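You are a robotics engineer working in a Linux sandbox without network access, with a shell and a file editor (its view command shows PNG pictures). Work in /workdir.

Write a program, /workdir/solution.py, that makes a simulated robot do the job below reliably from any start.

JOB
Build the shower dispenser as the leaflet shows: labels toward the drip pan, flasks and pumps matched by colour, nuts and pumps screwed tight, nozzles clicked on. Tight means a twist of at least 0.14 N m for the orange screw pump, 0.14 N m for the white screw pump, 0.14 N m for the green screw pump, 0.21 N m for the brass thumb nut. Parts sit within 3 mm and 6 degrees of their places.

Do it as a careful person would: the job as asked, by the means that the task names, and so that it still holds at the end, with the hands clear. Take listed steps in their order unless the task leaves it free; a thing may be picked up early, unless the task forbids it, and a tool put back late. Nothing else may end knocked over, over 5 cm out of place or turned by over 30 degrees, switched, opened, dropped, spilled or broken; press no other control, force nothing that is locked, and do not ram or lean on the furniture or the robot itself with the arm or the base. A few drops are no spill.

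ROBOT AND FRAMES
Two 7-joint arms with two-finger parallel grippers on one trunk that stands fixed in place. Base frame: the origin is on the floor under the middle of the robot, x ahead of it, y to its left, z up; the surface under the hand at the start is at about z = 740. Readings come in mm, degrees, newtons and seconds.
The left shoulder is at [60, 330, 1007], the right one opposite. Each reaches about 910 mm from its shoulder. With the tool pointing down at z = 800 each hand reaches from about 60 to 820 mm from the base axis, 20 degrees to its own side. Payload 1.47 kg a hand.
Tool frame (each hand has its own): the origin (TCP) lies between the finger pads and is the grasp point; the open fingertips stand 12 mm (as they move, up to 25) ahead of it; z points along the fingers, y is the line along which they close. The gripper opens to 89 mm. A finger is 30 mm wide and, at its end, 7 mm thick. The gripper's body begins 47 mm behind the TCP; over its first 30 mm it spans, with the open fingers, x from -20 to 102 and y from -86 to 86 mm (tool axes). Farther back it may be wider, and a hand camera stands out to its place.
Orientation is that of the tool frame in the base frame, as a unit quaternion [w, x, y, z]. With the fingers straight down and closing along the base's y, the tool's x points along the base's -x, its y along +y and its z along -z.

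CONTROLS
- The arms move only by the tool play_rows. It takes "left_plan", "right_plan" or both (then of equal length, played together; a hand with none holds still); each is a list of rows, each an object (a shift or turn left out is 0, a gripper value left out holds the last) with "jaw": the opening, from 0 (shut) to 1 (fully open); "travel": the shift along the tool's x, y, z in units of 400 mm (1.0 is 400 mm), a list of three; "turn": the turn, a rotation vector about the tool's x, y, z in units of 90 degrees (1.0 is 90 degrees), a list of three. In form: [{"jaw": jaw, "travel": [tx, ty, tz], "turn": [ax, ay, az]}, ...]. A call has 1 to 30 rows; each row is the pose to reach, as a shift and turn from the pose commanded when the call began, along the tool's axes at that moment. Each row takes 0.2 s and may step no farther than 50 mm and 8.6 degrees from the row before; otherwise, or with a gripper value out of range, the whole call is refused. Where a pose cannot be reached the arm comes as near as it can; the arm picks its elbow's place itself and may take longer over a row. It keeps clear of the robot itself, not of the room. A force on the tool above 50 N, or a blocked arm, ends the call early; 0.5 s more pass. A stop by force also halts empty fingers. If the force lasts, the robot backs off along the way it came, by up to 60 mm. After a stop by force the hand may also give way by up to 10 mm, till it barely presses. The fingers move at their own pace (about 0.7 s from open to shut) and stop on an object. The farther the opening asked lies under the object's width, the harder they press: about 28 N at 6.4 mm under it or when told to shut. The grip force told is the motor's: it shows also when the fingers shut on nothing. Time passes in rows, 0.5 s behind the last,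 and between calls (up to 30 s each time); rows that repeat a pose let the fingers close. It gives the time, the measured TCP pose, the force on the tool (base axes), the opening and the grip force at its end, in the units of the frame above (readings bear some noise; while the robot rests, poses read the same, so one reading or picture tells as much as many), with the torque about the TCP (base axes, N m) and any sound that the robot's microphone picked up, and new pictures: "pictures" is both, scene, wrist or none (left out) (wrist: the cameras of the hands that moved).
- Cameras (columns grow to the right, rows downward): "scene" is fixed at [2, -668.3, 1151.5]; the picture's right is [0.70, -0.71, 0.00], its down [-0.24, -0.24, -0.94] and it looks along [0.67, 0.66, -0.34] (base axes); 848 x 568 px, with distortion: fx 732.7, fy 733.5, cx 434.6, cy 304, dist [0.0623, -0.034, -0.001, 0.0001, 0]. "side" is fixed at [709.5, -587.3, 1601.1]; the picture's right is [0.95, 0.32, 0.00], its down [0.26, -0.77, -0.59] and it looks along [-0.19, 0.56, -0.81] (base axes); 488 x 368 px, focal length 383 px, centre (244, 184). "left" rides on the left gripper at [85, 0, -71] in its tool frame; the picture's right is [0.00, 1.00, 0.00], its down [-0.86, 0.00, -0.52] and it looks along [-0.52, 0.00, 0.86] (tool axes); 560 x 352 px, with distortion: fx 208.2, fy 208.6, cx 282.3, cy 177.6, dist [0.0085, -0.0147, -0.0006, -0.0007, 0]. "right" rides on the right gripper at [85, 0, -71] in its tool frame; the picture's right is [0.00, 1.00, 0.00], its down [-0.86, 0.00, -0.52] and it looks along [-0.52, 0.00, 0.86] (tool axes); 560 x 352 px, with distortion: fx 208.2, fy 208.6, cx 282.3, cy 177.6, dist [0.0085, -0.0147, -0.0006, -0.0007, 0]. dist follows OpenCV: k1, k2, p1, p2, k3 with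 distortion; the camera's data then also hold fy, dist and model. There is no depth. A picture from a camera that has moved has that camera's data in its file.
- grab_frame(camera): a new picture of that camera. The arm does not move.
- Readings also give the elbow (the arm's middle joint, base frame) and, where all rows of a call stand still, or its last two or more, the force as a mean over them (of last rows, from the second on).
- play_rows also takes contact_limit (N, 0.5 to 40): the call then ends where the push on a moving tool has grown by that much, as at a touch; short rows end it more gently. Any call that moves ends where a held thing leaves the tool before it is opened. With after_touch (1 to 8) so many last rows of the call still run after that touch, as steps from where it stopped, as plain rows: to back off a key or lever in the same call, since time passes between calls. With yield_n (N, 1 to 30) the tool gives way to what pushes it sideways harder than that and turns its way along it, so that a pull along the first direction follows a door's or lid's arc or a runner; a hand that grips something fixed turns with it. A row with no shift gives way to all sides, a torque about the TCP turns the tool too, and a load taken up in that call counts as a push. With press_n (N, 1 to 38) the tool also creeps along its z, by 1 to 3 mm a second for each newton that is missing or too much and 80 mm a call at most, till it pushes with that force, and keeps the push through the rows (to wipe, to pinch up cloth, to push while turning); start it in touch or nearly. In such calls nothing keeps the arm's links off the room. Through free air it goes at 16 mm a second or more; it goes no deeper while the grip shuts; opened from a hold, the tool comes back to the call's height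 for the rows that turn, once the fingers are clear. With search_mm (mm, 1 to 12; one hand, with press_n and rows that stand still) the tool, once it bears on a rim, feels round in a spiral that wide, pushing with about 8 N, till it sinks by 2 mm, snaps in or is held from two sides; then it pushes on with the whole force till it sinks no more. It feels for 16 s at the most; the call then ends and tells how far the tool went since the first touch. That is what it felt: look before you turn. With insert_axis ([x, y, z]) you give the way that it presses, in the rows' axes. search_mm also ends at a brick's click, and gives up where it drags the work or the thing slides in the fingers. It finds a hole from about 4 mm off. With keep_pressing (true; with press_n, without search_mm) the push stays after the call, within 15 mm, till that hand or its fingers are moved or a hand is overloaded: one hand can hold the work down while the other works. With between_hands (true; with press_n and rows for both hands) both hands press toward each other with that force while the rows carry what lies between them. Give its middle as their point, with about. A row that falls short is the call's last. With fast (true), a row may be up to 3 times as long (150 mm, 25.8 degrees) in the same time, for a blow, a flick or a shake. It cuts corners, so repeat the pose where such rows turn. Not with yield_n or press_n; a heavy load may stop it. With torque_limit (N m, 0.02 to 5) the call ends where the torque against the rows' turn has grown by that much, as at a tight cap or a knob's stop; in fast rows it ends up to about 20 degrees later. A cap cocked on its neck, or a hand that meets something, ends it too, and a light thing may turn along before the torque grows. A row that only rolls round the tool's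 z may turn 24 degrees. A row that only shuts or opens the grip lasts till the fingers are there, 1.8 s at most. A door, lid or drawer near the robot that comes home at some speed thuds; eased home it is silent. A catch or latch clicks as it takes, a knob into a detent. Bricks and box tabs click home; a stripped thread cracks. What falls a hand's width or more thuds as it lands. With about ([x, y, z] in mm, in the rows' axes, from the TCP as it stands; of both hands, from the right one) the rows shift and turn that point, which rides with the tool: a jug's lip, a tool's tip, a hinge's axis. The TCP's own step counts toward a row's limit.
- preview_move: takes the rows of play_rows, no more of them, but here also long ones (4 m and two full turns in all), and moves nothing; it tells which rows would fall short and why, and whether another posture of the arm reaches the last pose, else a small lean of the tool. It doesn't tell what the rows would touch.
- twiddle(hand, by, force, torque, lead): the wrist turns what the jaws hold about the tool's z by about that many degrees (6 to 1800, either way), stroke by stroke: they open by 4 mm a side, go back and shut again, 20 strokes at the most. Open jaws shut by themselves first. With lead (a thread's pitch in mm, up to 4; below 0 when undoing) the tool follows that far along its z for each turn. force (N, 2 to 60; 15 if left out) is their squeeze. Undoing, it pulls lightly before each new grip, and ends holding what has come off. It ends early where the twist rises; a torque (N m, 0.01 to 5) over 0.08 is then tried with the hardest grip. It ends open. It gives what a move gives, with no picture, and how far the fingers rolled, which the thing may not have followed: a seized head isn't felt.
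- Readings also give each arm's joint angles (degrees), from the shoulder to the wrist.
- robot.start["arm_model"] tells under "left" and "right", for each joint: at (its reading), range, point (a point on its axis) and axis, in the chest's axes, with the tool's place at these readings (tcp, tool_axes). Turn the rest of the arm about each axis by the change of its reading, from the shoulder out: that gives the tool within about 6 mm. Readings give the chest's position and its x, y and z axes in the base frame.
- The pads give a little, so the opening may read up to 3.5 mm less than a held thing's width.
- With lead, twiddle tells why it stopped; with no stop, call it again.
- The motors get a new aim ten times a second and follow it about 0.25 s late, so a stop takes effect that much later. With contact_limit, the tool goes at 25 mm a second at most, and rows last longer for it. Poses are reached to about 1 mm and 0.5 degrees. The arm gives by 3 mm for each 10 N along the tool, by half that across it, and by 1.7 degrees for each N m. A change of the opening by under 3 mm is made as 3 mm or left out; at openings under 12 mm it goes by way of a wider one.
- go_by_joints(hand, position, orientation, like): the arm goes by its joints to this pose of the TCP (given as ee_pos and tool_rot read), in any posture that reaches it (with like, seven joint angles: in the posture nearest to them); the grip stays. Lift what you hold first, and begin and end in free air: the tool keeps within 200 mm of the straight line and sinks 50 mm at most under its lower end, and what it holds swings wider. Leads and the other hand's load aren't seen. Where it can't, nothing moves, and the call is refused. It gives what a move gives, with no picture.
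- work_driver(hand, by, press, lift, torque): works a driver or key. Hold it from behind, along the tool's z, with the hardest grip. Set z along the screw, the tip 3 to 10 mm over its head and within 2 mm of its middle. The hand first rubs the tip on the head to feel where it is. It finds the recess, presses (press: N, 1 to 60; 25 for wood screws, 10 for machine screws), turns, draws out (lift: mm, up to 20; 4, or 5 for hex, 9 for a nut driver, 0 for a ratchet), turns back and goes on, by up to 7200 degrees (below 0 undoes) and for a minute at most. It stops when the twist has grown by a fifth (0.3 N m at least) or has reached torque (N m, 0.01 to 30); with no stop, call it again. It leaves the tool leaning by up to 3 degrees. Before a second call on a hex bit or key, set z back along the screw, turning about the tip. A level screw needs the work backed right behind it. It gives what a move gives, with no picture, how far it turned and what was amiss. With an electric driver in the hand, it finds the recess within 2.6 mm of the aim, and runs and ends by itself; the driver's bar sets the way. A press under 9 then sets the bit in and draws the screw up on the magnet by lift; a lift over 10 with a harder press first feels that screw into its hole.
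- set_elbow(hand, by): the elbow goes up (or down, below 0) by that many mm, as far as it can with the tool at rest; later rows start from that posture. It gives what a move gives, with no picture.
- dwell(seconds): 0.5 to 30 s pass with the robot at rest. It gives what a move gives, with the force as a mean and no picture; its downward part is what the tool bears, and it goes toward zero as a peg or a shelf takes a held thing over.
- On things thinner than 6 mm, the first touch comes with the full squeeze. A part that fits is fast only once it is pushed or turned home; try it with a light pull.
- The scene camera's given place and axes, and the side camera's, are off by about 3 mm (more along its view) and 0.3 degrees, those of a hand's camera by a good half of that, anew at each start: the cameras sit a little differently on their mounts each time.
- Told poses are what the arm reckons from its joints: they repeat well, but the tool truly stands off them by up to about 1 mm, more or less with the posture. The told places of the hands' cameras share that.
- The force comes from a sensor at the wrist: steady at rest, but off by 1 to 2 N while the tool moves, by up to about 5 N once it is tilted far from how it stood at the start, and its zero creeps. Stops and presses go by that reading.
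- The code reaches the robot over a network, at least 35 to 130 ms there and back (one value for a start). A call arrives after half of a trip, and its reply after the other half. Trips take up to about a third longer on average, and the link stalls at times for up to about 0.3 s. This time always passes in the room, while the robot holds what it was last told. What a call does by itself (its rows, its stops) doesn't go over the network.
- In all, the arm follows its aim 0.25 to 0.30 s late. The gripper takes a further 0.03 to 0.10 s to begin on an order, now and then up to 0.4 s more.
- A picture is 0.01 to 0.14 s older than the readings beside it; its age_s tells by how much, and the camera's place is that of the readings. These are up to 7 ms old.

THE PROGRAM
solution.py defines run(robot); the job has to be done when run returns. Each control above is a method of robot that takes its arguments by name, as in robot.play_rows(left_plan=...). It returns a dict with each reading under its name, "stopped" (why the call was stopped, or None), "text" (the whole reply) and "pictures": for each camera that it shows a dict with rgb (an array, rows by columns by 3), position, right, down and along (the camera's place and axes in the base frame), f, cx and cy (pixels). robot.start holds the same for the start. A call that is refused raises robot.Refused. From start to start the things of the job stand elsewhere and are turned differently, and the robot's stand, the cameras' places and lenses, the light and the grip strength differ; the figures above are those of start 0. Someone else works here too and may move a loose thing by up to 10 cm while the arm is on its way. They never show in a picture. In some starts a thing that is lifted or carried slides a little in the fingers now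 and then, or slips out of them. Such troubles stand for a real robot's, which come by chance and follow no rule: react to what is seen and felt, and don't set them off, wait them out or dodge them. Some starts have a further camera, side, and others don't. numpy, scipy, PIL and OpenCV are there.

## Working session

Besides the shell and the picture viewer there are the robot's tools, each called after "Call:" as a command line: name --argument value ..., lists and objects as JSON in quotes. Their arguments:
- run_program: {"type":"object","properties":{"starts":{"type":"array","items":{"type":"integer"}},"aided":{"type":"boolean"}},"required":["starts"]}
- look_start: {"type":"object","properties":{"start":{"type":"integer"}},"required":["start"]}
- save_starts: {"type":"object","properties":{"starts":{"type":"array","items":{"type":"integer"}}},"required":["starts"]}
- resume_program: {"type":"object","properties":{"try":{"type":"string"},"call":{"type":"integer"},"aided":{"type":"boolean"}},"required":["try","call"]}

Start 0 reads:
clock: 0.0
left_ee_pos: [448.8, 113.8, 1038.0]
left_tool_rot: [0.0, 0.0, 1.0, 0.0]
left_wrist_force: [0.0, 0.0, 0.0]
left_ft_torque: [0.0, 0.0, 0.0]
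left_grip_width: 88.7
left_grasp_force: 0.0
left_joint angles: [33.1, -6.7, -3.8, 112.6, -0.5, 74.1, -150.5]
left_elbow: [77.0, 323.0, 1304.1]
right_ee_pos: [401.7, -229.2, 1092.1]
right_tool_rot: [0.0, 0.0, 1.0, 0.0]
right_wrist_force: [0.0, 0.0, 0.0]
right_ft_torque: [0.0, 0.0, 0.0]
right_grip_width: 88.7
right_grasp_force: 0.1
right_joint angles: [77.8, -36.5, -43.0, 117.9, -24.0, 90.5, -139.3]
right_elbow: [64.9, -478.1, 1264.8]
chest position: [0.1, -0.1, 1007.1]
chest axes: [[1.0, -0.0002, 0.0], [0.0002, 1.0, 0.0], [0.0, 0.0, 1.0]]
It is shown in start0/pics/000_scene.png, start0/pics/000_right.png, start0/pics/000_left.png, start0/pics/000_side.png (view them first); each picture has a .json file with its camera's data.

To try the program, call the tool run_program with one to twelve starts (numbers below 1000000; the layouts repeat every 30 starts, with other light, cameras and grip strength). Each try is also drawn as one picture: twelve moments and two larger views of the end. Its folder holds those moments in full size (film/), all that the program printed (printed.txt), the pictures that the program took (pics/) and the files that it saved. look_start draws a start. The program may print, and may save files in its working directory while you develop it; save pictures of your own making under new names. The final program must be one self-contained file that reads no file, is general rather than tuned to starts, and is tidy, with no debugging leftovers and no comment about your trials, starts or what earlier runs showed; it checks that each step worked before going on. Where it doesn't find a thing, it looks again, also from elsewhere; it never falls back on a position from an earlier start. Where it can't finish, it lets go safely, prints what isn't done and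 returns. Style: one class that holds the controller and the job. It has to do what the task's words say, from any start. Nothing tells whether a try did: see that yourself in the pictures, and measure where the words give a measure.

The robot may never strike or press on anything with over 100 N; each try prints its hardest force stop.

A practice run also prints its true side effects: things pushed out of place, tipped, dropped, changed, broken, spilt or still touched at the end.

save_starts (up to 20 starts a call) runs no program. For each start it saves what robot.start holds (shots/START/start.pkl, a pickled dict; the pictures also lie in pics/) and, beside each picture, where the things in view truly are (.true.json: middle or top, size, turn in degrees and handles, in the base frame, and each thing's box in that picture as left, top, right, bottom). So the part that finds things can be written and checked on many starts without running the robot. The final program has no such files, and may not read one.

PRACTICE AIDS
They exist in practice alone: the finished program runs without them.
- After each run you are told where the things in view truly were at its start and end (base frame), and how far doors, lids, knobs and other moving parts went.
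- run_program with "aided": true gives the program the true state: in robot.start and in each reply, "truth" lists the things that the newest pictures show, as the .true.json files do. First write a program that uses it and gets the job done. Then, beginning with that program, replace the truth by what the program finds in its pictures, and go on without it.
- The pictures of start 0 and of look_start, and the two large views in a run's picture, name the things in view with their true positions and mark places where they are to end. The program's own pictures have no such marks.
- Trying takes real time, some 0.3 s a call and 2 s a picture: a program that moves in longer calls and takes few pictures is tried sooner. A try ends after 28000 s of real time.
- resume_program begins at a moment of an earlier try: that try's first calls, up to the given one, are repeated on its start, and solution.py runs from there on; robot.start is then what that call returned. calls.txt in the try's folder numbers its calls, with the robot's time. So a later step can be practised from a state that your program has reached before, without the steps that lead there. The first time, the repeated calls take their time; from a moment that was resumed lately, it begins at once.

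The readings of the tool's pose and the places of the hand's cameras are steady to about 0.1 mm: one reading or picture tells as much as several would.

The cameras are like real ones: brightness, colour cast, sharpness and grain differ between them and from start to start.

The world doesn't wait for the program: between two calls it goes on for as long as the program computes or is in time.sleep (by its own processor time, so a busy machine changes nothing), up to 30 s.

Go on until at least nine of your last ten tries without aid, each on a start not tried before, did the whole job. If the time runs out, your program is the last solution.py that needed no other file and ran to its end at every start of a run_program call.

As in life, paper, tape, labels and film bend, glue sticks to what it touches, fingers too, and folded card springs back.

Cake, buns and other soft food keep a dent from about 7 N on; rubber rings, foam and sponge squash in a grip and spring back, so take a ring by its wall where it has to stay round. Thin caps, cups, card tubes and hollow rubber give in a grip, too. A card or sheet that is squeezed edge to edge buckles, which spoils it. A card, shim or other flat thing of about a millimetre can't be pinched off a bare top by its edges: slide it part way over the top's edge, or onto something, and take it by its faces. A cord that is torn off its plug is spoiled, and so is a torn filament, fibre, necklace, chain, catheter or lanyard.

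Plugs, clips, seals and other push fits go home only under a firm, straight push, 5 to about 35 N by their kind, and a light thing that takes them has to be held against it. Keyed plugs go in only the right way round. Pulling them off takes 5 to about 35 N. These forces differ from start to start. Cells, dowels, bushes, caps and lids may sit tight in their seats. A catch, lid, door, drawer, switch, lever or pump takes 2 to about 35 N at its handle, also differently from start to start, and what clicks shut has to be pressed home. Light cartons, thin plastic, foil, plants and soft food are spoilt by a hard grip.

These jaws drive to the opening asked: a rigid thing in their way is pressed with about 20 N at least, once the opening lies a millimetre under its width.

```bash
cd /workdir; ls -laR . | head -50; nproc; free -g; python3 -V; pip list 2>/dev/null
```

```text
.:
total 16
drwxr-xr-x  4 agent agent 4096 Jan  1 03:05 .
drwxr-xr-x 22 root  root  4096 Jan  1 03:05 ..
drwxr-xr-x  2 agent agent 4096 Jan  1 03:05 pics
drwxr-xr-x  3 agent agent 4096 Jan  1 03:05 start0

./pics:
total 8
drwxr-xr-x 2 agent agent 4096 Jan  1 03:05 .
drwxr-xr-x 4 agent agent 4096 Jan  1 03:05 ..

./start0:
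total 12
drwxr-xr-x 3 agent agent 4096 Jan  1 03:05 .
drwxr-xr-x 4 agent agent 4096 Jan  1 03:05 ..
drwxr-xr-x 2 agent agent 4096 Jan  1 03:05 pics

./start0/pics:
total 1496
drwxr-xr-x 2 agent agent   4096 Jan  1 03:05 .
drwxr-xr-x 3 agent agent   4096 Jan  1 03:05 ..
-rw-r--r-- 1 agent agent    272 Jan  1  1970 000_left.json
-rw-r--r-- 1 agent agent 242383 Jan  1  1970 000_left.png
-rw-r--r-- 1 agent agent    275 Jan  1  1970 000_right.json
-rw-r--r-- 1 agent agent 245582 Jan  1  1970 000_right.png
-rw-r--r-- 1 agent agent    271 Jan  1  1970 000_scene.json
-rw-r--r-- 1 agent agent 720763 Jan  1  1970 000_scene.png
-rw-r--r-- 1 agent agent    194 Jan  1  1970 000_side.json
-rw-r--r-- 1 agent agent 292220 Jan  1  1970 000_side.png
2
               total        used        free      shared  buff/cache   available
Mem:               3           0           3           0           0           3
Swap:              0           0           0
Python 3.13.15
```

View /workdir/start0/pics/000_scene.png

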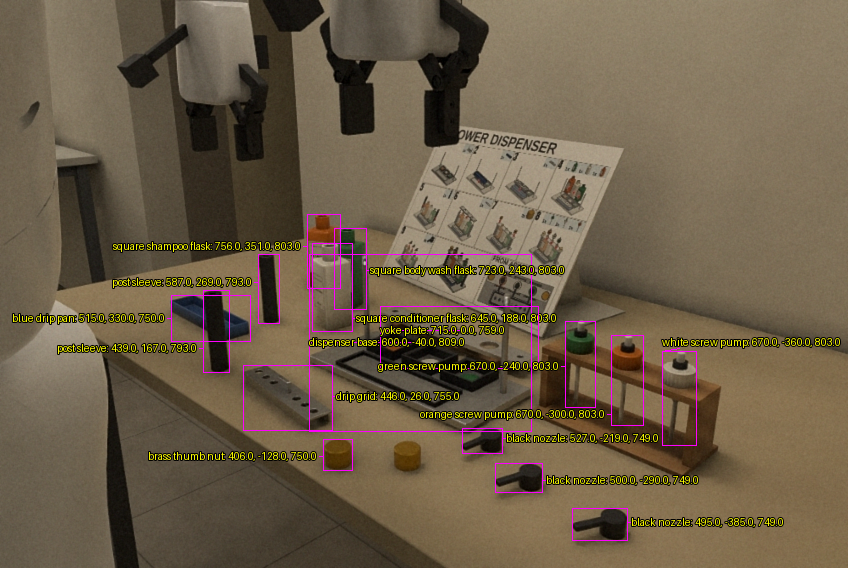

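View /workdir/start0/pics/000_right.png

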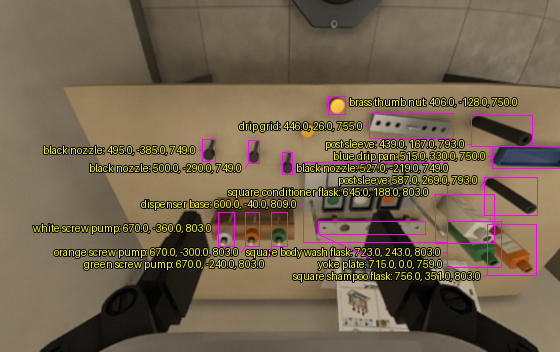

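View /workdir/start0/pics/000_left.png

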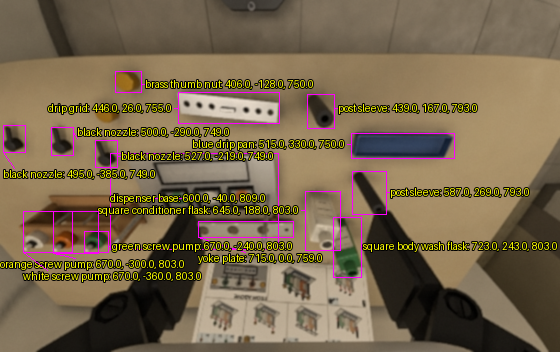

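View /workdir/start0/pics/000_side.png

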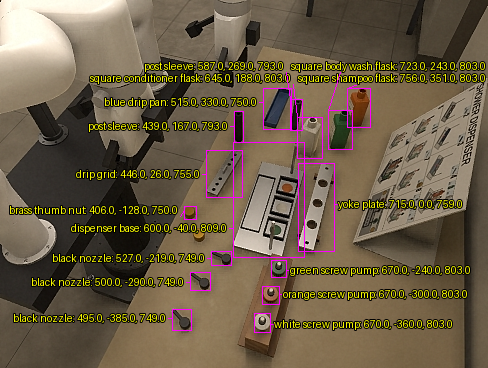

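Call:
save_starts --starts '[0,1,2,3,4,5,6,7,8,9,10,11,12,13,14,15,16,17,18,19]'

```text
shots/0: start.pkl, pics/000_scene.true.json, pics/000_right.true.json, pics/000_left.true.json, pics/000_side.true.json
shots/1: start.pkl, pics/000_scene.true.json, pics/000_right.true.json, pics/000_left.true.json, pics/000_side.true.json
shots/2: start.pkl, pics/000_scene.true.json, pics/000_right.true.json, pics/000_left.true.json, pics/000_side.true.json
shots/3: start.pkl, pics/000_scene.true.json, pics/000_right.true.json, pics/000_left.true.json, pics/000_side.true.json
shots/4: start.pkl, pics/000_scene.true.json, pics/000_right.true.json, pics/000_left.true.json, pics/000_side.true.json
shots/5: start.pkl, pics/000_scene.true.json, pics/000_right.true.json, pics/000_left.true.json, pics/000_side.true.json
shots/6: start.pkl, pics/000_scene.true.json, pics/000_right.true.json, pics/000_left.true.json, pics/000_side.true.json
shots/7: start.pkl, pics/000_scene.true.json, pics/000_right.true.json, pics/000_left.true.json, pics/000_side.true.json
shots/8: start.pkl, pics/000_scene.true.json, pics/000_right.true.json, pics/000_left.true.json, pics/000_side.true.json
shots/9: start.pkl, pics/000_scene.true.json, pics/000_right.true.json, pics/000_left.true.json, pics/000_side.true.json
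shots/10: start.pkl, pics/000_scene.true.json, pics/000_right.true.json, pics/000_left.true.json, pics/000_side.true.json
shots/11: start.pkl, pics/000_scene.true.json, pics/000_right.true.json, pics/000_left.true.json, pics/000_side.true.json
shots/12: start.pkl, pics/000_scene.true.json, pics/000_right.true.json, pics/000_left.true.json, pics/000_side.true.json
shots/13: start.pkl, pics/000_scene.true.json, pics/000_right.true.json, pics/000_left.true.json, pics/000_side.true.json
shots/14: start.pkl, pics/000_scene.true.json, pics/000_right.true.json, pics/000_left.true.json, pics/000_side.true.json
shots/15: start.pkl, pics/000_scene.true.json, pics/000_right.true.json, pics/000_left.true.json, pics/000_side.true.json
shots/16: start.pkl, pics/000_scene.true.json, pics/000_right.true.json, pics/000_left.true.json, pics/000_side.true.json
shots/17: start.pkl, pics/000_scene.true.json, pics/000_right.true.json, pics/000_left.true.json, pics/000_side.true.json
shots/18: start.pkl, pics/000_scene.true.json, pics/000_right.true.json, pics/000_left.true.json, pics/000_side.true.json
shots/19: start.pkl, pics/000_scene.true.json, pics/000_right.true.json, pics/000_left.true.json, pics/000_side.true.json
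```

```bash
cd /workdir; cat start0/pics/*.json; python3 -c "
import numpy, scipy, cv2, PIL; print(numpy.__version__, scipy.__version__, cv2.__version__, PIL.__version__)"; python3 -c "import matplotlib" ; python3 -c "import numba"; which gcc g++ cc; python3 -c "help('modules')" | tail -80
```

```text
{"position": [363.9, 113.9, 1109.5], "right": [0.001, 1.0, 0.0004], "down": [0.8557, -0.001, 0.5174], "along": [0.5174, -0.0001, -0.8557], "f": 208.2, "cx": 282.3, "cy": 177.6, "fy": 208.6, "dist": [0.0085, -0.0147, -0.0006, -0.0007, 0], "model": "radial", "age_s": 0.051}{"position": [316.7, -229.0, 1162.9], "right": [0.0006, 1.0, 0.0001], "down": [0.8556, -0.0006, 0.5176], "along": [0.5176, -0.0003, -0.8556], "f": 208.2, "cx": 282.3, "cy": 177.6, "fy": 208.6, "dist": [0.0085, -0.0147, -0.0006, -0.0007, 0], "model": "radial", "age_s": 0.029}{"position": [2.0, -668.3, 1151.5], "right": [0.7022, -0.712, 0.0], "down": [-0.2416, -0.2383, -0.9407], "along": [0.6697, 0.6606, -0.3394], "f": 732.7, "cx": 434.6, "cy": 304.0, "fy": 733.5, "dist": [0.0623, -0.034, -0.001, 0.0001, 0], "model": "radial", "age_s": 0.047}{"position": [709.5, -587.3, 1601.1], "right": [0.9478, 0.3188, 0.0], "down": [0.2576, -0.766, -0.589], "along": [-0.1878, 0.5583, -0.8081], "f": 383.2, "cx": 244.0, "cy": 184.0, "age_s": 0.054}2.3.5 1.16.1 4.12.0 12.3.0
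__future__          _string             fileinput           resource
__hello__           _strptime           fnmatch             rlcompleter
__phello__          _struct             fractions           robot_link
_abc                _suggestions        fsspec              runpy
_aix_support        _symtable           ftplib              sched
_android_support    _sysconfig          functools           scipy
_apple_support      _sysconfigdata__linux_x86_64-linux-gnu gc                  secrets
_ast                _testbuffer         genericpath         select
_asyncio            _testcapi           getopt              selectors
_bisect             _testclinic         getpass             shelve
_blake2             _testclinic_limited gettext             shlex
_bz2                _testexternalinspection glfw                shutil
_codecs             _testimportmultiple glob                signal
_codecs_cn          _testinternalcapi   graphlib            site
_codecs_hk          _testlimitedcapi    grp                 smtplib
_codecs_iso2022     _testmultiphase     gzip                socket
_codecs_jp          _testsinglephase    hashlib             socketserver
_codecs_kr          _thread             heapq               sqlite3
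_codecs_tw          _threading_local    hmac                sre_compile
_collections        _tokenize           html                sre_constants
_collections_abc    _tracemalloc        http                sre_parse
_colorize           _typing             idlelib             ssl
_compat_pickle      _uuid               imaplib             stat
_compression        _warnings           importlib           statistics
_contextvars        _weakref            importlib_resources string
_csv                _weakrefset         inspect             stringprep
_ctypes             _xxtestfuzz         io                  struct
_ctypes_test        _zoneinfo           ipaddress           subprocess
_curses             abc                 itertools           symtable
_curses_panel       absl                json                sys
_datetime           antigravity         keyword             sysconfig
_dbm                argparse            linecache           syslog
_decimal            array               locale              tabnanny
_elementtree        ast                 logging             tarfile
_functools          asyncio             lzma                tempfile
_gdbm               atexit              mailbox             termios
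_hashlib            base64              marshal             test
_heapq              bdb                 math                textwrap
_imp                binascii            mimetypes           this
_interpchannels     bisect              mmap                threading
_interpqueues       builtins            modulefinder        time
_interpreters       bz2                 mujoco              timeit
_io                 cProfile            multiprocessing     tkinter
_ios_support        calendar            netrc               token
_json               cmath               ntpath              tokenize
_locale             cmd                 nturl2path          tomllib
_lsprof             code                numbers             trace
_lzma               codecs              numpy               traceback
_markupbase         codeop              opcode              tracemalloc
_md5                collections         operator            tty
_multibytecodec     colorsys            optparse            turtle
_multiprocessing    compileall          os                  turtledemo
_opcode             concurrent          pathlib             types
_opcode_metadata    configparser        pdb                 typing
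_operator           contextlib          pickle              typing_extensions
_osx_support        contextvars         pickletools         unicodedata
_pickle             copy                pkgutil             unittest
_posixshmem         copyreg             platform            urllib
_posixsubprocess    csv                 plistlib            uuid
_py_abc             ctypes              poplib              venv
_pydatetime         curses              posix               warnings
_pydecimal          cv2                 posixpath           wave
_pyio               dataclasses         pprint              weakref
_pylong             datetime            profile             webbrowser
_pyrepl             dbm                 pstats              wsgiref
_queue              decimal             pty                 xml
_random             difflib             pwd                 xmlrpc
_sha1               dis                 py_compile          xxlimited
_sha2               doctest             pyclbr              xxlimited_35
_sha3               email               pydoc               xxsubtype
_signal             encodings           pydoc_data          zipapp
_sitebuiltins       ensurepip           pyexpat             zipfile
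_socket             enum                queue               zipimport
_sqlite3            errno               quopri              zipp
_sre                etils               random              zlib
_ssl                faulthandler        re                  zoneinfo

Enter any module name to get more help.  Or, type "modules spam" to search
for modules whose name or summary contain the string "spam".
Traceback (most recent call last):
  File "<string>", line 1, in <module>
    import matplotlib
ModuleNotFoundError: No module named 'matplotlib'
Traceback (most recent call last):
  File "<string>", line 1, in <module>
    import numba
ModuleNotFoundError: No module named 'numba'
which: no gcc in (/usr/local/sbin:/usr/local/bin:/usr/sbin:/usr/bin:/sbin:/bin)
which: no g++ in (/usr/local/sbin:/usr/local/bin:/usr/sbin:/usr/bin:/sbin:/bin)
which: no cc in (/usr/local/sbin:/usr/local/bin:/usr/sbin:/usr/bin:/sbin:/bin)
```

Call:
save_starts --starts '[20,21,22,23,24,25,26,27,28,29]'

```text
shots/20: start.pkl, pics/000_scene.true.json, pics/000_right.true.json, pics/000_left.true.json, pics/000_side.true.json
shots/21: start.pkl, pics/000_scene.true.json, pics/000_right.true.json, pics/000_left.true.json, pics/000_side.true.json
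shots/22: start.pkl, pics/000_scene.true.json, pics/000_right.true.json, pics/000_left.true.json, pics/000_side.true.json
shots/23: start.pkl, pics/000_scene.true.json, pics/000_right.true.json, pics/000_left.true.json, pics/000_side.true.json
shots/24: start.pkl, pics/000_scene.true.json, pics/000_right.true.json, pics/000_left.true.json, pics/000_side.true.json
shots/25: start.pkl, pics/000_scene.true.json, pics/000_right.true.json, pics/000_left.true.json, pics/000_side.true.json
shots/26: start.pkl, pics/000_scene.true.json, pics/000_right.true.json, pics/000_left.true.json, pics/000_side.true.json
shots/27: start.pkl, pics/000_scene.true.json, pics/000_right.true.json, pics/000_left.true.json, pics/000_side.true.json
shots/28: start.pkl, pics/000_scene.true.json, pics/000_right.true.json, pics/000_left.true.json, pics/000_side.true.json
shots/29: start.pkl, pics/000_scene.true.json, pics/000_right.true.json, pics/000_left.true.json, pics/000_side.true.json
```

```bash
cd /workdir; ls -la shots/0 shots/0/pics; python3 -c "
import json
d=json.load(open('shots/0/pics/000_scene.true.json'))
print(type(d))
for t in (d if isinstance(d,list) else d.items()): print(t)
import pickle
s=pickle.load(open('shots/0/start.pkl','rb'))
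for k,v in s.items():
    if k!='pictures': print(k, v)
for k,v in s['pictures'].items(): print(k,{a:b for a,b in v.items() if a!='rgb'})
"
```

```text
shots/0:
total 3112
drwxr-xr-x  3 agent agent    4096 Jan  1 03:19 .
drwxr-xr-x 32 agent agent    4096 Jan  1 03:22 ..
drwxr-xr-x  2 agent agent    4096 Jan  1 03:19 pics
-rw-r--r--  1 agent agent 3171830 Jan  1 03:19 start.pkl

shots/0/pics:
total 1476
drwxr-xr-x 2 agent agent   4096 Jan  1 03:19 .
drwxr-xr-x 3 agent agent   4096 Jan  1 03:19 ..
-rw-r--r-- 1 agent agent    272 Jan  1  1970 000_left.json
-rw-r--r-- 1 agent agent 221427 Jan  1  1970 000_left.png
-rw-r--r-- 1 agent agent   2781 Jan  1  1970 000_left.true.json
-rw-r--r-- 1 agent agent    275 Jan  1  1970 000_right.json
-rw-r--r-- 1 agent agent 226169 Jan  1  1970 000_right.png
-rw-r--r-- 1 agent agent   2824 Jan  1  1970 000_right.true.json
-rw-r--r-- 1 agent agent    271 Jan  1  1970 000_scene.json
-rw-r--r-- 1 agent agent 737772 Jan  1  1970 000_scene.png
-rw-r--r-- 1 agent agent   2825 Jan  1  1970 000_scene.true.json
-rw-r--r-- 1 agent agent    194 Jan  1  1970 000_side.json
-rw-r--r-- 1 agent agent 274245 Jan  1  1970 000_side.png
-rw-r--r-- 1 agent agent   2822 Jan  1  1970 000_side.true.json
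<class 'dict'>
('time_s', 0.0)
('things', [{'name': 'dispenser base', 'centre': [600.0, -40.0, 809.0], 'size': [280.0, 125.0, 138.0], 'yaw': -88.0, 'tilt': 0, 'foot_top_z': [740.0, 878.0], 'box': [309, 254, 531, 431]}, {'name': 'square shampoo flask', 'centre': [756.0, 351.0, 803.0], 'size': [44.0, 44.0, 127.0], 'yaw': -65.0, 'tilt': 0, 'foot_top_z': [740.0, 867.0], 'box': [307, 214, 340, 288]}, {'name': 'square conditioner flask', 'centre': [645.0, 188.0, 803.0], 'size': [44.0, 44.0, 127.0], 'yaw': -101.0, 'tilt': 0, 'foot_top_z': [740.0, 867.0], 'box': [312, 243, 352, 331]}, {'name': 'square body wash flask', 'centre': [723.0, 243.0, 803.0], 'size': [44.0, 44.0, 127.0], 'yaw': -70.0, 'tilt': 0, 'foot_top_z': [740.0, 867.0], 'box': [334, 228, 366, 309]}, {'name': 'yoke plate', 'centre': [715.0, 0.0, 759.0], 'size': [272.0, 38.0, 6.0], 'yaw': -90.0, 'tilt': 0, 'foot_top_z': [756.0, 762.0], 'box': [380, 306, 538, 368]}, {'name': 'post sleeve', 'centre': [439.0, 167.0, 793.0], 'size': [21.0, 21.0, 106.0], 'yaw': -95.0, 'tilt': 0, 'foot_top_z': [740.0, 846.0], 'box': [203, 290, 229, 372]}, {'name': 'post sleeve', 'centre': [587.0, 269.0, 793.0], 'size': [21.0, 21.0, 106.0], 'yaw': -80.0, 'tilt': 0, 'foot_top_z': [740.0, 846.0], 'box': [258, 254, 279, 323]}, {'name': 'blue drip pan', 'centre': [515.0, 330.0, 750.0], 'size': [170.0, 42.0, 20.0], 'yaw': -91.0, 'tilt': 0, 'foot_top_z': [740.0, 760.0], 'box': [171, 295, 250, 341]}, {'name': 'drip grid', 'centre': [446.0, 26.0, 755.0], 'size': [161.0, 33.0, 30.0], 'yaw': -96.0, 'tilt': 0, 'foot_top_z': [740.0, 770.0], 'box': [243, 365, 332, 430]}, {'name': 'orange screw pump', 'centre': [670.0, -300.0, 803.0], 'size': [32.0, 32.0, 106.0], 'yaw': -90.0, 'tilt': 0, 'foot_top_z': [750.0, 856.0], 'box': [611, 335, 643, 425]}, {'name':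 'black nozzle', 'centre': [527.0, -219.0, 749.0], 'size': [23.0, 52.0, 18.0], 'yaw': -96.0, 'tilt': 0, 'foot_top_z': [740.0, 758.0], 'box': [462, 428, 502, 453]}, {'name': 'white screw pump', 'centre': [670.0, -360.0, 803.0], 'size': [32.0, 32.0, 106.0], 'yaw': -90.0, 'tilt': 0, 'foot_top_z': [750.0, 856.0], 'box': [662, 351, 696, 445]}, {'name': 'black nozzle', 'centre': [500.0, -290.0, 749.0], 'size': [23.0, 52.0, 18.0], 'yaw': -107.0, 'tilt': 0, 'foot_top_z': [740.0, 758.0], 'box': [495, 463, 542, 492]}, {'name': 'green screw pump', 'centre': [670.0, -240.0, 803.0], 'size': [32.0, 32.0, 106.0], 'yaw': -90.0, 'tilt': 0, 'foot_top_z': [750.0, 856.0], 'box': [565, 321, 595, 407]}, {'name': 'black nozzle', 'centre': [495.0, -385.0, 749.0], 'size': [23.0, 52.0, 18.0], 'yaw': -116.0, 'tilt': 0, 'foot_top_z': [740.0, 758.0], 'box': [572, 508, 627, 540]}, {'name': 'brass thumb nut', 'centre': [406.0, -128.0, 750.0], 'size': [28.0, 28.0, 20.0], 'yaw': -84.0, 'tilt': 0, 'foot_top_z': [740.0, 760.0], 'box': [323, 439, 352, 470]}])
stopped None
text clock: 0.0
left_ee_pos: [448.8, 113.8, 1038.0]
left_tool_rot: [0.0, 0.0, 1.0, 0.0]
left_wrist_force: [0.0, 0.0, 0.0]
left_ft_torque: [0.0, 0.0, 0.0]
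left_grip_width: 88.7
left_grasp_force: 0.0
left_joint angles: [33.1, -6.7, -3.8, 112.6, -0.5, 74.1, -150.5]
left_elbow: [77.0, 323.0, 1304.1]
right_ee_pos: [401.7, -229.2, 1092.1]
right_tool_rot: [0.0, 0.0, 1.0, 0.0]
right_wrist_force: [0.0, 0.0, 0.0]
right_ft_torque: [0.0, 0.0, 0.0]
right_grip_width: 88.7
right_grasp_force: 0.1
right_joint angles: [77.8, -36.5, -43.0, 117.9, -24.0, 90.5, -139.3]
right_elbow: [64.9, -478.1, 1264.8]
chest position: [0.1, -0.1, 1007.1]
chest axes: [[1.0, -0.0002, 0.0], [0.0002, 1.0, 0.0], [0.0, 0.0, 1.0]]
clock 0.0
left_ee_pos [448.8, 113.8, 1038.0]
left_tool_rot [0.0, 0.0, 1.0, 0.0]
left_wrist_force [0.0, 0.0, 0.0]
left_ft_torque [0.0, 0.0, 0.0]
left_grip_width 88.7
left_grasp_force 0.0
left_joint angles [33.1, -6.7, -3.8, 112.6, -0.5, 74.1, -150.5]
left_elbow [77.0, 323.0, 1304.1]
right_ee_pos [401.7, -229.2, 1092.1]
right_tool_rot [0.0, 0.0, 1.0, 0.0]
right_wrist_force [0.0, 0.0, 0.0]
right_ft_torque [0.0, 0.0, 0.0]
right_grip_width 88.7
right_grasp_force 0.1
right_joint angles [77.8, -36.5, -43.0, 117.9, -24.0, 90.5, -139.3]
right_elbow [64.9, -478.1, 1264.8]
chest position [0.1, -0.1, 1007.1]
chest axes [[1.0, -0.0002, 0.0], [0.0002, 1.0, 0.0], [0.0, 0.0, 1.0]]
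arm_model {'left': {'at': [33.11, -6.7, -3.8, 112.56, -0.46, 74.14, -150.54], 'range': [[-175.0, 175.0], [-116.0, 118.0], [-175.0, 175.0], [-3.0, 181.0], [-175.0, 175.0], [-95.0, 178.0], [-175.0, 175.0]], 'point': [[60.0, 330.0, 0.0], [60.0, 330.0, 0.0], [31.3, 348.7, 291.0], [76.8, 323.2, 297.1], [382.4, 151.3, 278.0], [382.4, 151.3, 278.0], [448.6, 113.9, 181.0]], 'axis': [[0.0, 0.0, -1.0], [0.5463, 0.8376, 0.0], [0.0978, -0.0638, -0.9932], [0.4899, 0.8718, -0.0077], [-0.8375, 0.4731, 0.2735], [0.4918, 0.8707, 0.0], [0.0002, -0.0001, 1.0]], 'slides': [False, False, False, False, False, False, False], 'tcp': [448.6, 113.9, 31.2], 'tool_axes': [[-1.0, 0.0001, 0.0002], [0.0001, 1.0, 0.0001], [-0.0002, 0.0001, -1.0]]}, 'right': {'at': [77.82, -36.55, -43.03, 117.92, -23.98, 90.5, -139.27], 'range': [[-175.0, 175.0], [-116.0, 118.0], [-175.0, 175.0], [-3.0, 181.0], [-175.0, 175.0], [-95.0, 178.0], [-175.0, 175.0]], 'point': [[60.0, -330.0, 0.0], [60.0, -330.0, 0.0], [23.2, -500.6, 235.4], [64.7, -478.0, 258.2], [344.3, -278.7, 332.0], [344.3, -278.7, 332.0], [401.9, -229.1, 235.0]], 'axis': [[0.0, 0.0, 1.0], [-0.9775, 0.211, 0.0], [-0.1257, -0.5821, 0.8034], [-0.5989, 0.6901, 0.4063], [0.7577, 0.6526, 0.0085], [-0.6526, 0.7577, -0.0002], [0.0, -0.0002, -1.0]], 'slides': [False, False, False, False, False, False, False], 'tcp': [401.9, -229.2, 85.2], 'tool_axes': [[-1.0, -0.0001, 0.0], [-0.0001, 1.0, -0.0002], [0.0, -0.0002, -1.0]]}}
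scene {'position': array([   2. , -668.3, 1151.5]), 'right': array([ 0.7022, -0.712 ,  0.    ]), 'down': array([-0.2416, -0.2383, -0.9407]), 'along': array([ 0.6697,  0.6606, -0.3394]), 'f': 732.7, 'cx': 434.6, 'cy': 304.0, 'fy': 733.5, 'dist': array([ 0.0623, -0.034 , -0.001 ,  0.0001,  0.    ]), 'model': 'radial', 'age_s': 0.047}
right {'position': array([ 316.7, -229. , 1162.9]), 'right': array([6.e-04, 1.e+00, 1.e-04]), 'down': array([ 8.556e-01, -6.000e-04,  5.176e-01]), 'along': array([ 5.176e-01, -3.000e-04, -8.556e-01]), 'f': 208.2, 'cx': 282.3, 'cy': 177.6, 'fy': 208.6, 'dist': array([ 0.0085, -0.0147, -0.0006, -0.0007,  0.    ]), 'model': 'radial', 'age_s': 0.029}
left {'position': array([ 363.9,  113.9, 1109.5]), 'right': array([1.e-03, 1.e+00, 4.e-04]), 'down': array([ 0.8557, -0.001 ,  0.5174]), 'along': array([ 5.174e-01, -1.000e-04, -8.557e-01]), 'f': 208.2, 'cx': 282.3, 'cy': 177.6, 'fy': 208.6, 'dist': array([ 0.0085, -0.0147, -0.0006, -0.0007,  0.    ]), 'model': 'radial', 'age_s': 0.051}
side {'position': array([ 709.5, -587.3, 1601.1]), 'right': array([0.9478, 0.3188, 0.    ]), 'down': array([ 0.2576, -0.766 , -0.589 ]), 'along': array([-0.1878,  0.5583, -0.8081]), 'f': 383.2, 'cx': 244.0, 'cy': 184.0, 'age_s': 0.054}
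```

```bash
cd /workdir; mkdir -p dev v; cat > dev/lay.py <<'E'
import json,pickle,glob
for s in range(30):
    st=pickle.load(open(f'shots/{s}/start.pkl','rb'))
    al={}
    for f in glob.glob(f'shots/{s}/pics/*.true.json'):
        for t in json.load(open(f))['things']:
            al[(t['name'],tuple(t['centre']))]=t
    print('==',s,list(st['pictures']),st['left_ee_pos'],st['right_ee_pos'],st['chest position'],st['pictures']['scene']['position'])
    print('; '.join(f"{k[0].replace('square ','').replace('screw ','')} {int(k[1][0])},{int(k[1][1])},{int(k[1][2])} y{int(t['yaw'])}" for k,t in sorted(al.items())))
E
python3 dev/lay.py
```

```text
== 0 ['scene', 'right', 'left', 'side'] [448.8, 113.8, 1038.0] [401.7, -229.2, 1092.1] [0.1, -0.1, 1007.1] [   2.  -668.3 1151.5]
black nozzle 495,-385,749 y-116; black nozzle 500,-290,749 y-107; black nozzle 527,-219,749 y-96; blue drip pan 515,330,750 y-91; brass thumb nut 406,-128,750 y-84; dispenser base 600,-40,809 y-88; drip grid 446,26,755 y-96; green pump 670,-240,803 y-90; orange pump 670,-300,803 y-90; post sleeve 439,167,793 y-95; post sleeve 587,269,793 y-80; body wash flask 723,243,803 y-70; conditioner flask 645,188,803 y-101; shampoo flask 756,351,803 y-65; white pump 670,-360,803 y-90; yoke plate 715,0,759 y-90
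== 1 ['scene', 'right', 'left', 'side'] [369.1, 131.1, 1091.9] [347.5, -181.1, 1107.2] [-0.1, 0.1, 1007.0] [ 326.2  845.7 1101.4]
black nozzle 447,-318,749 y-92; black nozzle 550,-243,749 y-107; black nozzle 567,-317,749 y-60; blue drip pan 446,273,750 y-90; brass thumb nut 402,-126,750 y-86; dispenser base 538,-43,809 y-89; drip grid 422,-7,755 y-98; green pump 670,-240,803 y-90; orange pump 670,-300,803 y-90; post sleeve 578,237,793 y-66; post sleeve 615,166,793 y-79; body wash flask 683,345,803 y-124; conditioner flask 723,202,803 y-82; shampoo flask 769,381,803 y-101; white pump 670,-360,803 y-90; yoke plate 715,0,759 y-90
== 2 ['scene', 'right', 'left', 'side'] [442.9, 134.0, 1048.6] [437.4, -223.2, 1093.3] [-0.1, -0.1, 1007.2] [ 541.5  804.5 1293.8]
black nozzle 529,-223,749 y-119; black nozzle 565,-306,749 y-116; black nozzle 573,-413,749 y-109; blue drip pan 429,182,750 y-86; brass thumb nut 435,-238,750 y-99; dispenser base 579,-26,809 y-100; drip grid 459,-78,755 y-90; green pump 670,-240,803 y-90; orange pump 670,-300,803 y-90; post sleeve 528,311,793 y-112; post sleeve 626,232,793 y-68; body wash flask 709,319,803 y-99; conditioner flask 688,237,803 y-74; shampoo flask 590,366,803 y-72; white pump 670,-360,803 y-90; yoke plate 715,0,759 y-90
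== 3 ['scene', 'right', 'left', 'side'] [430.1, 171.1, 1018.0] [404.9, -223.8, 1097.6] [0.0, 0.1, 1006.9] [ -58.7 1066.6 1136. ]
black nozzle 459,-382,749 y-52; black nozzle 535,-290,749 y-81; black nozzle 582,-216,749 y-100; blue drip pan 491,257,750 y-101; brass thumb nut 417,-222,750 y-82; dispenser base 586,-31,809 y-79; drip grid 463,-96,755 y-92; green pump 670,-240,803 y-90; orange pump 670,-300,803 y-90; post sleeve 569,188,793 y-67; post sleeve 663,176,793 y-86; body wash flask 767,256,803 y-113; conditioner flask 695,242,803 y-97; shampoo flask 664,378,803 y-64; white pump 670,-360,803 y-90; yoke plate 715,0,759 y-90
== 4 ['scene', 'right', 'left', 'side'] [421.4, 192.3, 1034.4] [463.9, -246.1, 1014.5] [0.1, -0.2, 1006.8] [  46.9 1125.9 1187.8]
black nozzle 426,-200,749 y-93; black nozzle 518,-297,749 y-68; black nozzle 566,-396,749 y-85; blue drip pan 481,290,750 y-82; brass thumb nut 409,-256,750 y-83; dispenser base 554,32,809 y-83; drip grid 413,83,755 y-87; green pump 670,-240,803 y-90; orange pump 670,-300,803 y-90; post sleeve 579,248,793 y-59; post sleeve 675,193,793 y-94; body wash flask 634,315,803 y-112; conditioner flask 728,214,803 y-85; shampoo flask 744,407,803 y-100; white pump 670,-360,803 y-90; yoke plate 715,0,759 y-90
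== 5 ['scene', 'right', 'left', 'side'] [424.4, 183.6, 1040.5] [347.7, -178.7, 1104.4] [0.0, -0.1, 1006.9] [ 171.1  793.8 1173.6]
black nozzle 461,-406,749 y-88; black nozzle 523,-211,749 y-71; black nozzle 531,-278,749 y-69; blue drip pan 440,323,750 y-89; brass thumb nut 436,-150,750 y-64; dispenser base 590,-16,809 y-85; drip grid 467,44,755 y-101; green pump 670,-240,803 y-90; orange pump 670,-300,803 y-90; post sleeve 499,172,793 y-99; post sleeve 590,184,793 y-51; body wash flask 615,272,803 y-98; conditioner flask 708,194,803 y-119; shampoo flask 760,366,803 y-121; white pump 670,-360,803 y-90; yoke plate 715,0,759 y-90
== 6 ['scene', 'right', 'left', 'side'] [367.5, 134.0, 1086.1] [405.8, -222.7, 1074.9] [0.1, -0.0, 1007.0] [ 101.9 1215.  1175.2]
black nozzle 455,-276,749 y-89; black nozzle 534,-231,749 y-107; black nozzle 560,-386,749 y-77; blue drip pan 459,328,750 y-76; brass thumb nut 451,-192,750 y-111; dispenser base 578,24,809 y-103; drip grid 449,25,755 y-88; green pump 670,-240,803 y-90; orange pump 670,-300,803 y-90; post sleeve 542,227,793 y-110; post sleeve 575,346,793 y-97; body wash flask 642,321,803 y-71; conditioner flask 626,223,803 y-74; shampoo flask 736,413,803 y-70; white pump 670,-360,803 y-90; yoke plate 715,0,759 y-90
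== 7 ['scene', 'right', 'left', 'side'] [377.3, 105.9, 1110.5] [436.8, -248.1, 1068.6] [0.0, -0.1, 1007.0] [  17.8  642.9 1291.1]
black nozzle 466,-404,749 y-83; black nozzle 490,-302,749 y-101; black nozzle 571,-237,749 y-77; blue drip pan 512,246,750 y-91; brass thumb nut 481,-162,750 y-89; dispenser base 594,-33,809 y-90; drip grid 442,-3,755 y-93; green pump 670,-240,803 y-90; orange pump 670,-300,803 y-90; post sleeve 439,309,793 y-87; post sleeve 617,149,793 y-86; body wash flask 637,202,803 y-96; conditioner flask 716,225,803 y-58; shampoo flask 636,372,803 y-106; white pump 670,-360,803 y-90; yoke plate 715,0,759 y-90
== 8 ['scene', 'right', 'left', 'side'] [445.1, 127.2, 1004.7] [424.1, -185.9, 1049.9] [0.1, 0.1, 1006.9] [ -10.   703.3 1091. ]
black nozzle 508,-245,749 y-136; black nozzle 512,-410,749 y-102; black nozzle 513,-301,749 y-90; blue drip pan 420,308,750 y-86; brass thumb nut 418,-154,750 y-119; dispenser base 579,-1,809 y-84; drip grid 449,83,755 y-95; green pump 670,-240,803 y-90; orange pump 670,-300,803 y-90; post sleeve 579,254,793 y-108; post sleeve 636,309,793 y-60; body wash flask 721,187,803 y-118; conditioner flask 643,222,803 y-116; shampoo flask 666,378,803 y-102; white pump 670,-360,803 y-90; yoke plate 715,0,759 y-90
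== 9 ['scene', 'right', 'left', 'side'] [476.5, 117.3, 1018.7] [420.2, -194.1, 1022.9] [0.0, -0.1, 1007.0] [ -47.1 -674.2 1074. ]
black nozzle 530,-288,749 y-114; black nozzle 539,-230,749 y-95; black nozzle 556,-408,749 y-67; blue drip pan 493,272,750 y-105; brass thumb nut 441,-260,750 y-56; dispenser base 573,-2,809 y-75; drip grid 438,54,755 y-91; green pump 670,-240,803 y-90; orange pump 670,-300,803 y-90; post sleeve 568,233,793 y-118; post sleeve 640,342,793 y-80; body wash flask 780,218,803 y-115; conditioner flask 629,238,803 y-111; shampoo flask 697,381,803 y-121; white pump 670,-360,803 y-90; yoke plate 715,0,759 y-90
== 10 ['scene', 'right', 'left', 'side'] [411.8, 211.3, 1079.0] [417.7, -198.6, 1076.8] [0.1, -0.1, 1006.9] [  54.6  811.5 1158. ]
black nozzle 415,-169,749 y-91; black nozzle 504,-315,749 y-61; black nozzle 541,-251,749 y-110; blue drip pan 472,264,750 y-79; brass thumb nut 448,-116,750 y-85; dispenser base 579,-35,809 y-93; drip grid 418,37,755 y-92; green pump 670,-240,803 y-90; orange pump 670,-300,803 y-90; post sleeve 464,147,793 y-69; post sleeve 584,267,793 y-100; body wash flask 650,334,803 y-112; conditioner flask 642,223,803 y-115; shampoo flask 568,422,803 y-111; white pump 670,-360,803 y-90; yoke plate 715,0,759 y-90
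== 11 ['scene', 'right', 'left', 'side'] [353.0, 169.7, 1100.3] [426.7, -179.1, 1043.2] [0.1, -0.0, 1007.0] [  74.6  718.9 1267.4]
black nozzle 444,-370,749 y-73; black nozzle 558,-281,749 y-89; black nozzle 568,-213,749 y-113; blue drip pan 438,307,750 y-93; brass thumb nut 488,-208,750 y-63; dispenser base 547,30,809 y-94; drip grid 409,-39,755 y-90; green pump 670,-240,803 y-90; orange pump 670,-300,803 y-90; post sleeve 509,237,793 y-85; post sleeve 657,281,793 y-103; body wash flask 713,282,803 y-90; conditioner flask 761,206,803 y-114; shampoo flask 669,401,803 y-65; white pump 670,-360,803 y-90; yoke plate 715,0,759 y-90
== 12 ['scene', 'right', 'left', 'side'] [438.4, 149.0, 1046.6] [540.1, -300.8, 1024.7] [0.0, -0.1, 1006.9] [ 254.3  801.9 1265. ]
black nozzle 513,-324,749 y-76; black nozzle 552,-236,749 y-128; black nozzle 648,-161,749 y-85; blue drip pan 449,317,750 y-111; brass thumb nut 451,-243,750 y-68; dispenser base 553,21,809 y-99; drip grid 421,-50,755 y-96; green pump 670,-240,803 y-90; orange pump 670,-300,803 y-90; post sleeve 540,301,793 y-63; post sleeve 547,250,793 y-70; body wash flask 625,295,803 y-113; conditioner flask 691,213,803 y-78; shampoo flask 767,272,803 y-120; white pump 670,-360,803 y-90; yoke plate 715,0,759 y-90
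== 13 ['scene', 'right', 'left', 'side'] [450.8, 104.8, 1007.5] [416.0, -201.9, 1042.3] [0.3, 0.1, 1007.0] [   3.1  763.5 1095.5]
black nozzle 440,-387,749 y-117; black nozzle 441,-307,749 y-54; black nozzle 583,-243,749 y-103; blue drip pan 427,265,750 y-86; brass thumb nut 421,-129,750 y-77; dispenser base 582,-35,809 y-77; drip grid 452,71,755 y-89; green pump 670,-240,803 y-90; orange pump 670,-300,803 y-90; post sleeve 525,216,793 y-116; post sleeve 574,212,793 y-56; body wash flask 701,299,803 y-109; conditioner flask 636,166,803 y-110; shampoo flask 554,411,803 y-69; white pump 670,-360,803 y-90; yoke plate 715,0,759 y-90
== 14 ['scene', 'right', 'left', 'side'] [378.3, 101.7, 1109.6] [418.9, -196.8, 1082.8] [-0.1, 0.0, 1007.1] [   9.  1057.5 1320.9]
black nozzle 491,-395,749 y-101; black nozzle 563,-246,749 y-129; black nozzle 571,-301,749 y-82; blue drip pan 467,251,750 y-83; brass thumb nut 464,-232,750 y-85; dispenser base 540,-33,809 y-89; drip grid 424,-73,755 y-99; green pump 670,-240,803 y-90; orange pump 670,-300,803 y-90; post sleeve 558,233,793 y-66; post sleeve 604,290,793 y-64; body wash flask 590,176,803 y-84; conditioner flask 700,211,803 y-103; shampoo flask 568,383,803 y-94; white pump 670,-360,803 y-90; yoke plate 715,0,759 y-90
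== 15 ['scene', 'right', 'left', 'side'] [371.9, 124.8, 1076.6] [416.0, -202.7, 1051.0] [-0.1, -0.1, 1007.0] [ 217.7  742.2 1166.7]
black nozzle 463,-363,749 y-53; black nozzle 555,-298,749 y-95; black nozzle 571,-243,749 y-133; blue drip pan 457,245,750 y-101; brass thumb nut 418,-215,750 y-79; dispenser base 538,-32,809 y-88; drip grid 418,6,755 y-100; green pump 670,-240,803 y-90; orange pump 670,-300,803 y-90; post sleeve 527,329,793 y-125; post sleeve 563,175,793 y-122; body wash flask 776,192,803 y-97; conditioner flask 666,232,803 y-94; shampoo flask 760,272,803 y-112; white pump 670,-360,803 y-90; yoke plate 715,0,759 y-90
== 16 ['scene', 'right', 'left', 'side'] [438.6, 147.6, 1010.4] [421.1, -191.8, 1027.3] [0.1, -0.1, 1006.9] [  16.8 1126.  1153.3]
black nozzle 415,-269,749 y-97; black nozzle 546,-369,749 y-106; black nozzle 548,-258,749 y-92; blue drip pan 444,225,750 y-68; brass thumb nut 456,-221,750 y-92; dispenser base 594,22,809 y-88; drip grid 460,-101,755 y-86; green pump 670,-240,803 y-90; orange pump 670,-300,803 y-90; post sleeve 551,304,793 y-116; post sleeve 598,203,793 y-84; body wash flask 759,286,803 y-76; conditioner flask 673,233,803 y-101; shampoo flask 571,365,803 y-55; white pump 670,-360,803 y-90; yoke plate 715,0,759 y-90
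== 17 ['scene', 'right', 'left', 'side'] [375.1, 112.7, 1087.6] [367.7, -133.8, 1078.2] [0.1, 0.1, 1006.8] [ 255.4  790.8 1216.6]
black nozzle 449,-299,749 y-91; black nozzle 496,-387,749 y-117; black nozzle 578,-228,749 y-117; blue drip pan 473,297,750 y-77; brass thumb nut 490,-121,750 y-125; dispenser base 609,-27,809 y-92; drip grid 420,28,755 y-99; green pump 670,-240,803 y-90; orange pump 670,-300,803 y-90; post sleeve 559,183,793 y-103; post sleeve 569,330,793 y-109; body wash flask 628,247,803 y-125; conditioner flask 753,208,803 y-104; shampoo flask 743,345,803 y-84; white pump 670,-360,803 y-90; yoke plate 715,0,759 y-90
== 18 ['scene', 'right', 'left', 'side'] [367.5, 136.1, 1081.1] [447.1, -267.8, 1032.4] [0.2, -0.0, 1006.9] [ 109.5  784.7 1205.7]
black nozzle 517,-361,749 y-60; black nozzle 532,-236,749 y-108; black nozzle 552,-304,749 y-86; blue drip pan 495,310,750 y-95; brass thumb nut 458,-224,750 y-107; dispenser base 565,-20,809 y-76; drip grid 428,73,755 y-88; green pump 670,-240,803 y-90; orange pump 670,-300,803 y-90; post sleeve 535,177,793 y-102; post sleeve 585,280,793 y-85; body wash flask 576,360,803 y-94; conditioner flask 654,222,803 y-70; shampoo flask 617,440,803 y-91; white pump 670,-360,803 y-90; yoke plate 715,0,759 y-90
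== 19 ['scene', 'right', 'left', 'side'] [378.0, 102.3, 1092.4] [338.7, -196.0, 1111.7] [-0.1, -0.3, 1006.9] [ 165.4  801.5 1243. ]
black nozzle 498,-224,749 y-87; black nozzle 575,-255,749 y-105; black nozzle 581,-309,749 y-81; blue drip pan 492,320,750 y-97; brass thumb nut 424,-258,750 y-64; dispenser base 564,-39,809 y-102; drip grid 411,-13,755 y-94; green pump 670,-240,803 y-90; orange pump 670,-300,803 y-90; post sleeve 577,184,793 y-104; post sleeve 683,249,793 y-98; body wash flask 635,356,803 y-116; conditioner flask 668,187,803 y-98; shampoo flask 714,414,803 y-110; white pump 670,-360,803 y-90; yoke plate 715,0,759 y-90
== 20 ['scene', 'right', 'left', 'side'] [382.4, 84.4, 1104.5] [448.7, -222.1, 1078.4] [-0.2, -0.0, 1007.1] [ 214.3  810.9 1085.9]
black nozzle 483,-277,749 y-99; black nozzle 556,-223,749 y-101; black nozzle 558,-286,749 y-106; blue drip pan 483,248,750 y-89; brass thumb nut 487,-204,750 y-117; dispenser base 544,-9,809 y-91; drip grid 425,68,755 y-90; green pump 670,-240,803 y-90; orange pump 670,-300,803 y-90; post sleeve 558,214,793 y-81; post sleeve 607,171,793 y-65; body wash flask 781,224,803 y-102; conditioner flask 663,232,803 y-88; shampoo flask 728,341,803 y-90; white pump 670,-360,803 y-90; yoke plate 715,0,759 y-90
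== 21 ['scene', 'right', 'left', 'side'] [438.6, 146.5, 1033.9] [413.2, -208.2, 1030.3] [0.0, -0.0, 1007.1] [ 130.2 1165.3 1165.4]
black nozzle 488,-250,749 y-77; black nozzle 509,-418,749 y-114; black nozzle 558,-322,749 y-99; blue drip pan 422,259,750 y-81; brass thumb nut 413,-134,750 y-75; dispenser base 559,-37,809 y-79; drip grid 431,67,755 y-96; green pump 670,-240,803 y-90; orange pump 670,-300,803 y-90; post sleeve 536,300,793 y-104; post sleeve 642,158,793 y-107; body wash flask 744,234,803 y-59; conditioner flask 667,234,803 y-81; shampoo flask 589,404,803 y-109; white pump 670,-360,803 y-90; yoke plate 715,0,759 y-90
== 22 ['scene', 'right', 'left', 'side'] [439.8, 144.6, 1066.6] [349.3, -177.9, 1103.4] [-0.1, 0.0, 1007.2] [-128.6 1465.3 1340.2]
black nozzle 450,-397,749 y-102; black nozzle 546,-228,749 y-110; black nozzle 580,-324,749 y-102; blue drip pan 420,235,750 y-94; brass thumb nut 461,-206,750 y-110; dispenser base 559,27,809 y-93; drip grid 435,2,755 y-81; green pump 670,-240,803 y-90; orange pump 670,-300,803 y-90; post sleeve 495,216,793 y-112; post sleeve 558,253,793 y-72; body wash flask 630,337,803 y-93; conditioner flask 679,228,803 y-67; shampoo flask 712,389,803 y-54; white pump 670,-360,803 y-90; yoke plate 715,0,759 y-90
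== 23 ['scene', 'right', 'left', 'side'] [362.4, 148.7, 1084.6] [423.5, -187.5, 1006.5] [0.1, 0.1, 1007.0] [ 210.   826.1 1139.3]
black nozzle 494,-381,749 y-100; black nozzle 549,-232,749 y-102; black nozzle 567,-281,749 y-75; blue drip pan 516,312,750 y-90; brass thumb nut 490,-264,750 y-96; dispenser base 561,-44,809 y-99; drip grid 427,47,755 y-100; green pump 670,-240,803 y-90; orange pump 670,-300,803 y-90; post sleeve 463,217,793 y-64; post sleeve 584,263,793 y-91; body wash flask 655,300,803 y-59; conditioner flask 536,158,803 y-60; shampoo flask 596,411,803 y-97; white pump 670,-360,803 y-90; yoke plate 715,0,759 y-90
== 24 ['scene', 'right', 'left', 'side'] [428.7, 174.0, 1029.6] [398.6, -234.6, 1042.9] [-0.1, 0.2, 1007.0] [ 347.   905.5 1102.9]
black nozzle 431,-336,749 y-62; black nozzle 580,-316,749 y-113; black nozzle 580,-243,749 y-103; blue drip pan 496,322,750 y-81; brass thumb nut 466,-237,750 y-99; dispenser base 565,-48,809 y-97; drip grid 428,-53,755 y-103; green pump 670,-240,803 y-90; orange pump 670,-300,803 y-90; post sleeve 445,147,793 y-58; post sleeve 604,337,793 y-120; body wash flask 710,242,803 y-77; conditioner flask 540,153,803 y-64; shampoo flask 646,437,803 y-76; white pump 670,-360,803 y-90; yoke plate 715,0,759 y-90
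== 25 ['scene', 'right', 'left', 'side'] [375.5, 111.6, 1092.6] [421.8, -190.9, 1011.4] [-0.2, -0.1, 1007.2] [  85.9 1085.7 1301.6]
black nozzle 455,-382,749 y-111; black nozzle 482,-248,749 y-120; black nozzle 581,-251,749 y-67; blue drip pan 428,287,750 y-87; brass thumb nut 419,-177,750 y-89; dispenser base 579,-7,809 y-74; drip grid 427,-22,755 y-83; green pump 670,-240,803 y-90; orange pump 670,-300,803 y-90; post sleeve 536,246,793 y-90; post sleeve 619,240,793 y-68; body wash flask 653,327,803 y-63; conditioner flask 702,217,803 y-82; shampoo flask 765,289,803 y-47; white pump 670,-360,803 y-90; yoke plate 715,0,759 y-90
== 26 ['scene', 'right', 'left', 'side'] [378.3, 99.9, 1098.0] [416.2, -203.5, 1035.0] [0.1, -0.1, 1007.0] [ 336.7  842.2 1258.1]
black nozzle 502,-250,749 y-91; black nozzle 545,-315,749 y-72; black nozzle 555,-396,749 y-97; blue drip pan 499,349,750 y-81; brass thumb nut 463,-194,750 y-80; dispenser base 557,15,809 y-86; drip grid 432,-42,755 y-100; green pump 670,-240,803 y-90; orange pump 670,-300,803 y-90; post sleeve 581,212,793 y-62; post sleeve 645,188,793 y-114; body wash flask 676,319,803 y-100; conditioner flask 723,231,803 y-81; shampoo flask 677,383,803 y-95; white pump 670,-360,803 y-90; yoke plate 715,0,759 y-90
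== 27 ['scene', 'right', 'left', 'side'] [374.7, 113.0, 1085.6] [417.4, -200.8, 1056.7] [0.1, -0.0, 1007.1] [ 271.8  848.6 1171.4]
black nozzle 511,-357,749 y-104; black nozzle 513,-193,749 y-82; black nozzle 539,-267,749 y-64; blue drip pan 451,332,750 y-97; brass thumb nut 407,-124,750 y-85; dispenser base 542,17,809 y-94; drip grid 426,23,755 y-85; green pump 670,-240,803 y-90; orange pump 670,-300,803 y-90; post sleeve 526,241,793 y-120; post sleeve 607,191,793 y-85; body wash flask 723,310,803 y-96; conditioner flask 695,221,803 y-109; shampoo flask 589,373,803 y-119; white pump 670,-360,803 y-90; yoke plate 715,0,759 y-90
== 28 ['scene', 'right', 'left', 'side'] [375.3, 110.9, 1091.0] [399.0, -234.7, 1048.3] [0.0, 0.3, 1007.1] [ 308.  1239.9 1217.9]
black nozzle 462,-326,749 y-86; black nozzle 472,-370,749 y-80; black nozzle 562,-249,749 y-104; blue drip pan 462,333,750 y-74; brass thumb nut 412,-192,750 y-60; dispenser base 569,-38,809 y-80; drip grid 438,-13,755 y-98; green pump 670,-240,803 y-90; orange pump 670,-300,803 y-90; post sleeve 467,198,793 y-109; post sleeve 588,304,793 y-76; body wash flask 681,244,803 y-80; conditioner flask 603,153,803 y-99; shampoo flask 581,432,803 y-98; white pump 670,-360,803 y-90; yoke plate 715,0,759 y-90
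== 29 ['scene', 'right', 'left', 'side'] [425.1, 182.8, 1015.5] [428.1, -176.7, 1014.8] [0.1, -0.0, 1007.0] [ 295.7  837.1 1154.3]
black nozzle 470,-223,749 y-87; black nozzle 494,-280,749 y-69; black nozzle 534,-415,749 y-51; blue drip pan 468,312,750 y-79; brass thumb nut 484,-136,750 y-105; dispenser base 596,21,809 y-96; drip grid 430,-21,755 y-89; green pump 670,-240,803 y-90; orange pump 670,-300,803 y-90; post sleeve 569,230,793 y-77; post sleeve 614,196,793 y-110; body wash flask 662,350,803 y-111; conditioner flask 673,241,803 y-86; shampoo flask 750,284,803 y-50; white pump 670,-360,803 y-90; yoke plate 715,0,759 y-90
```

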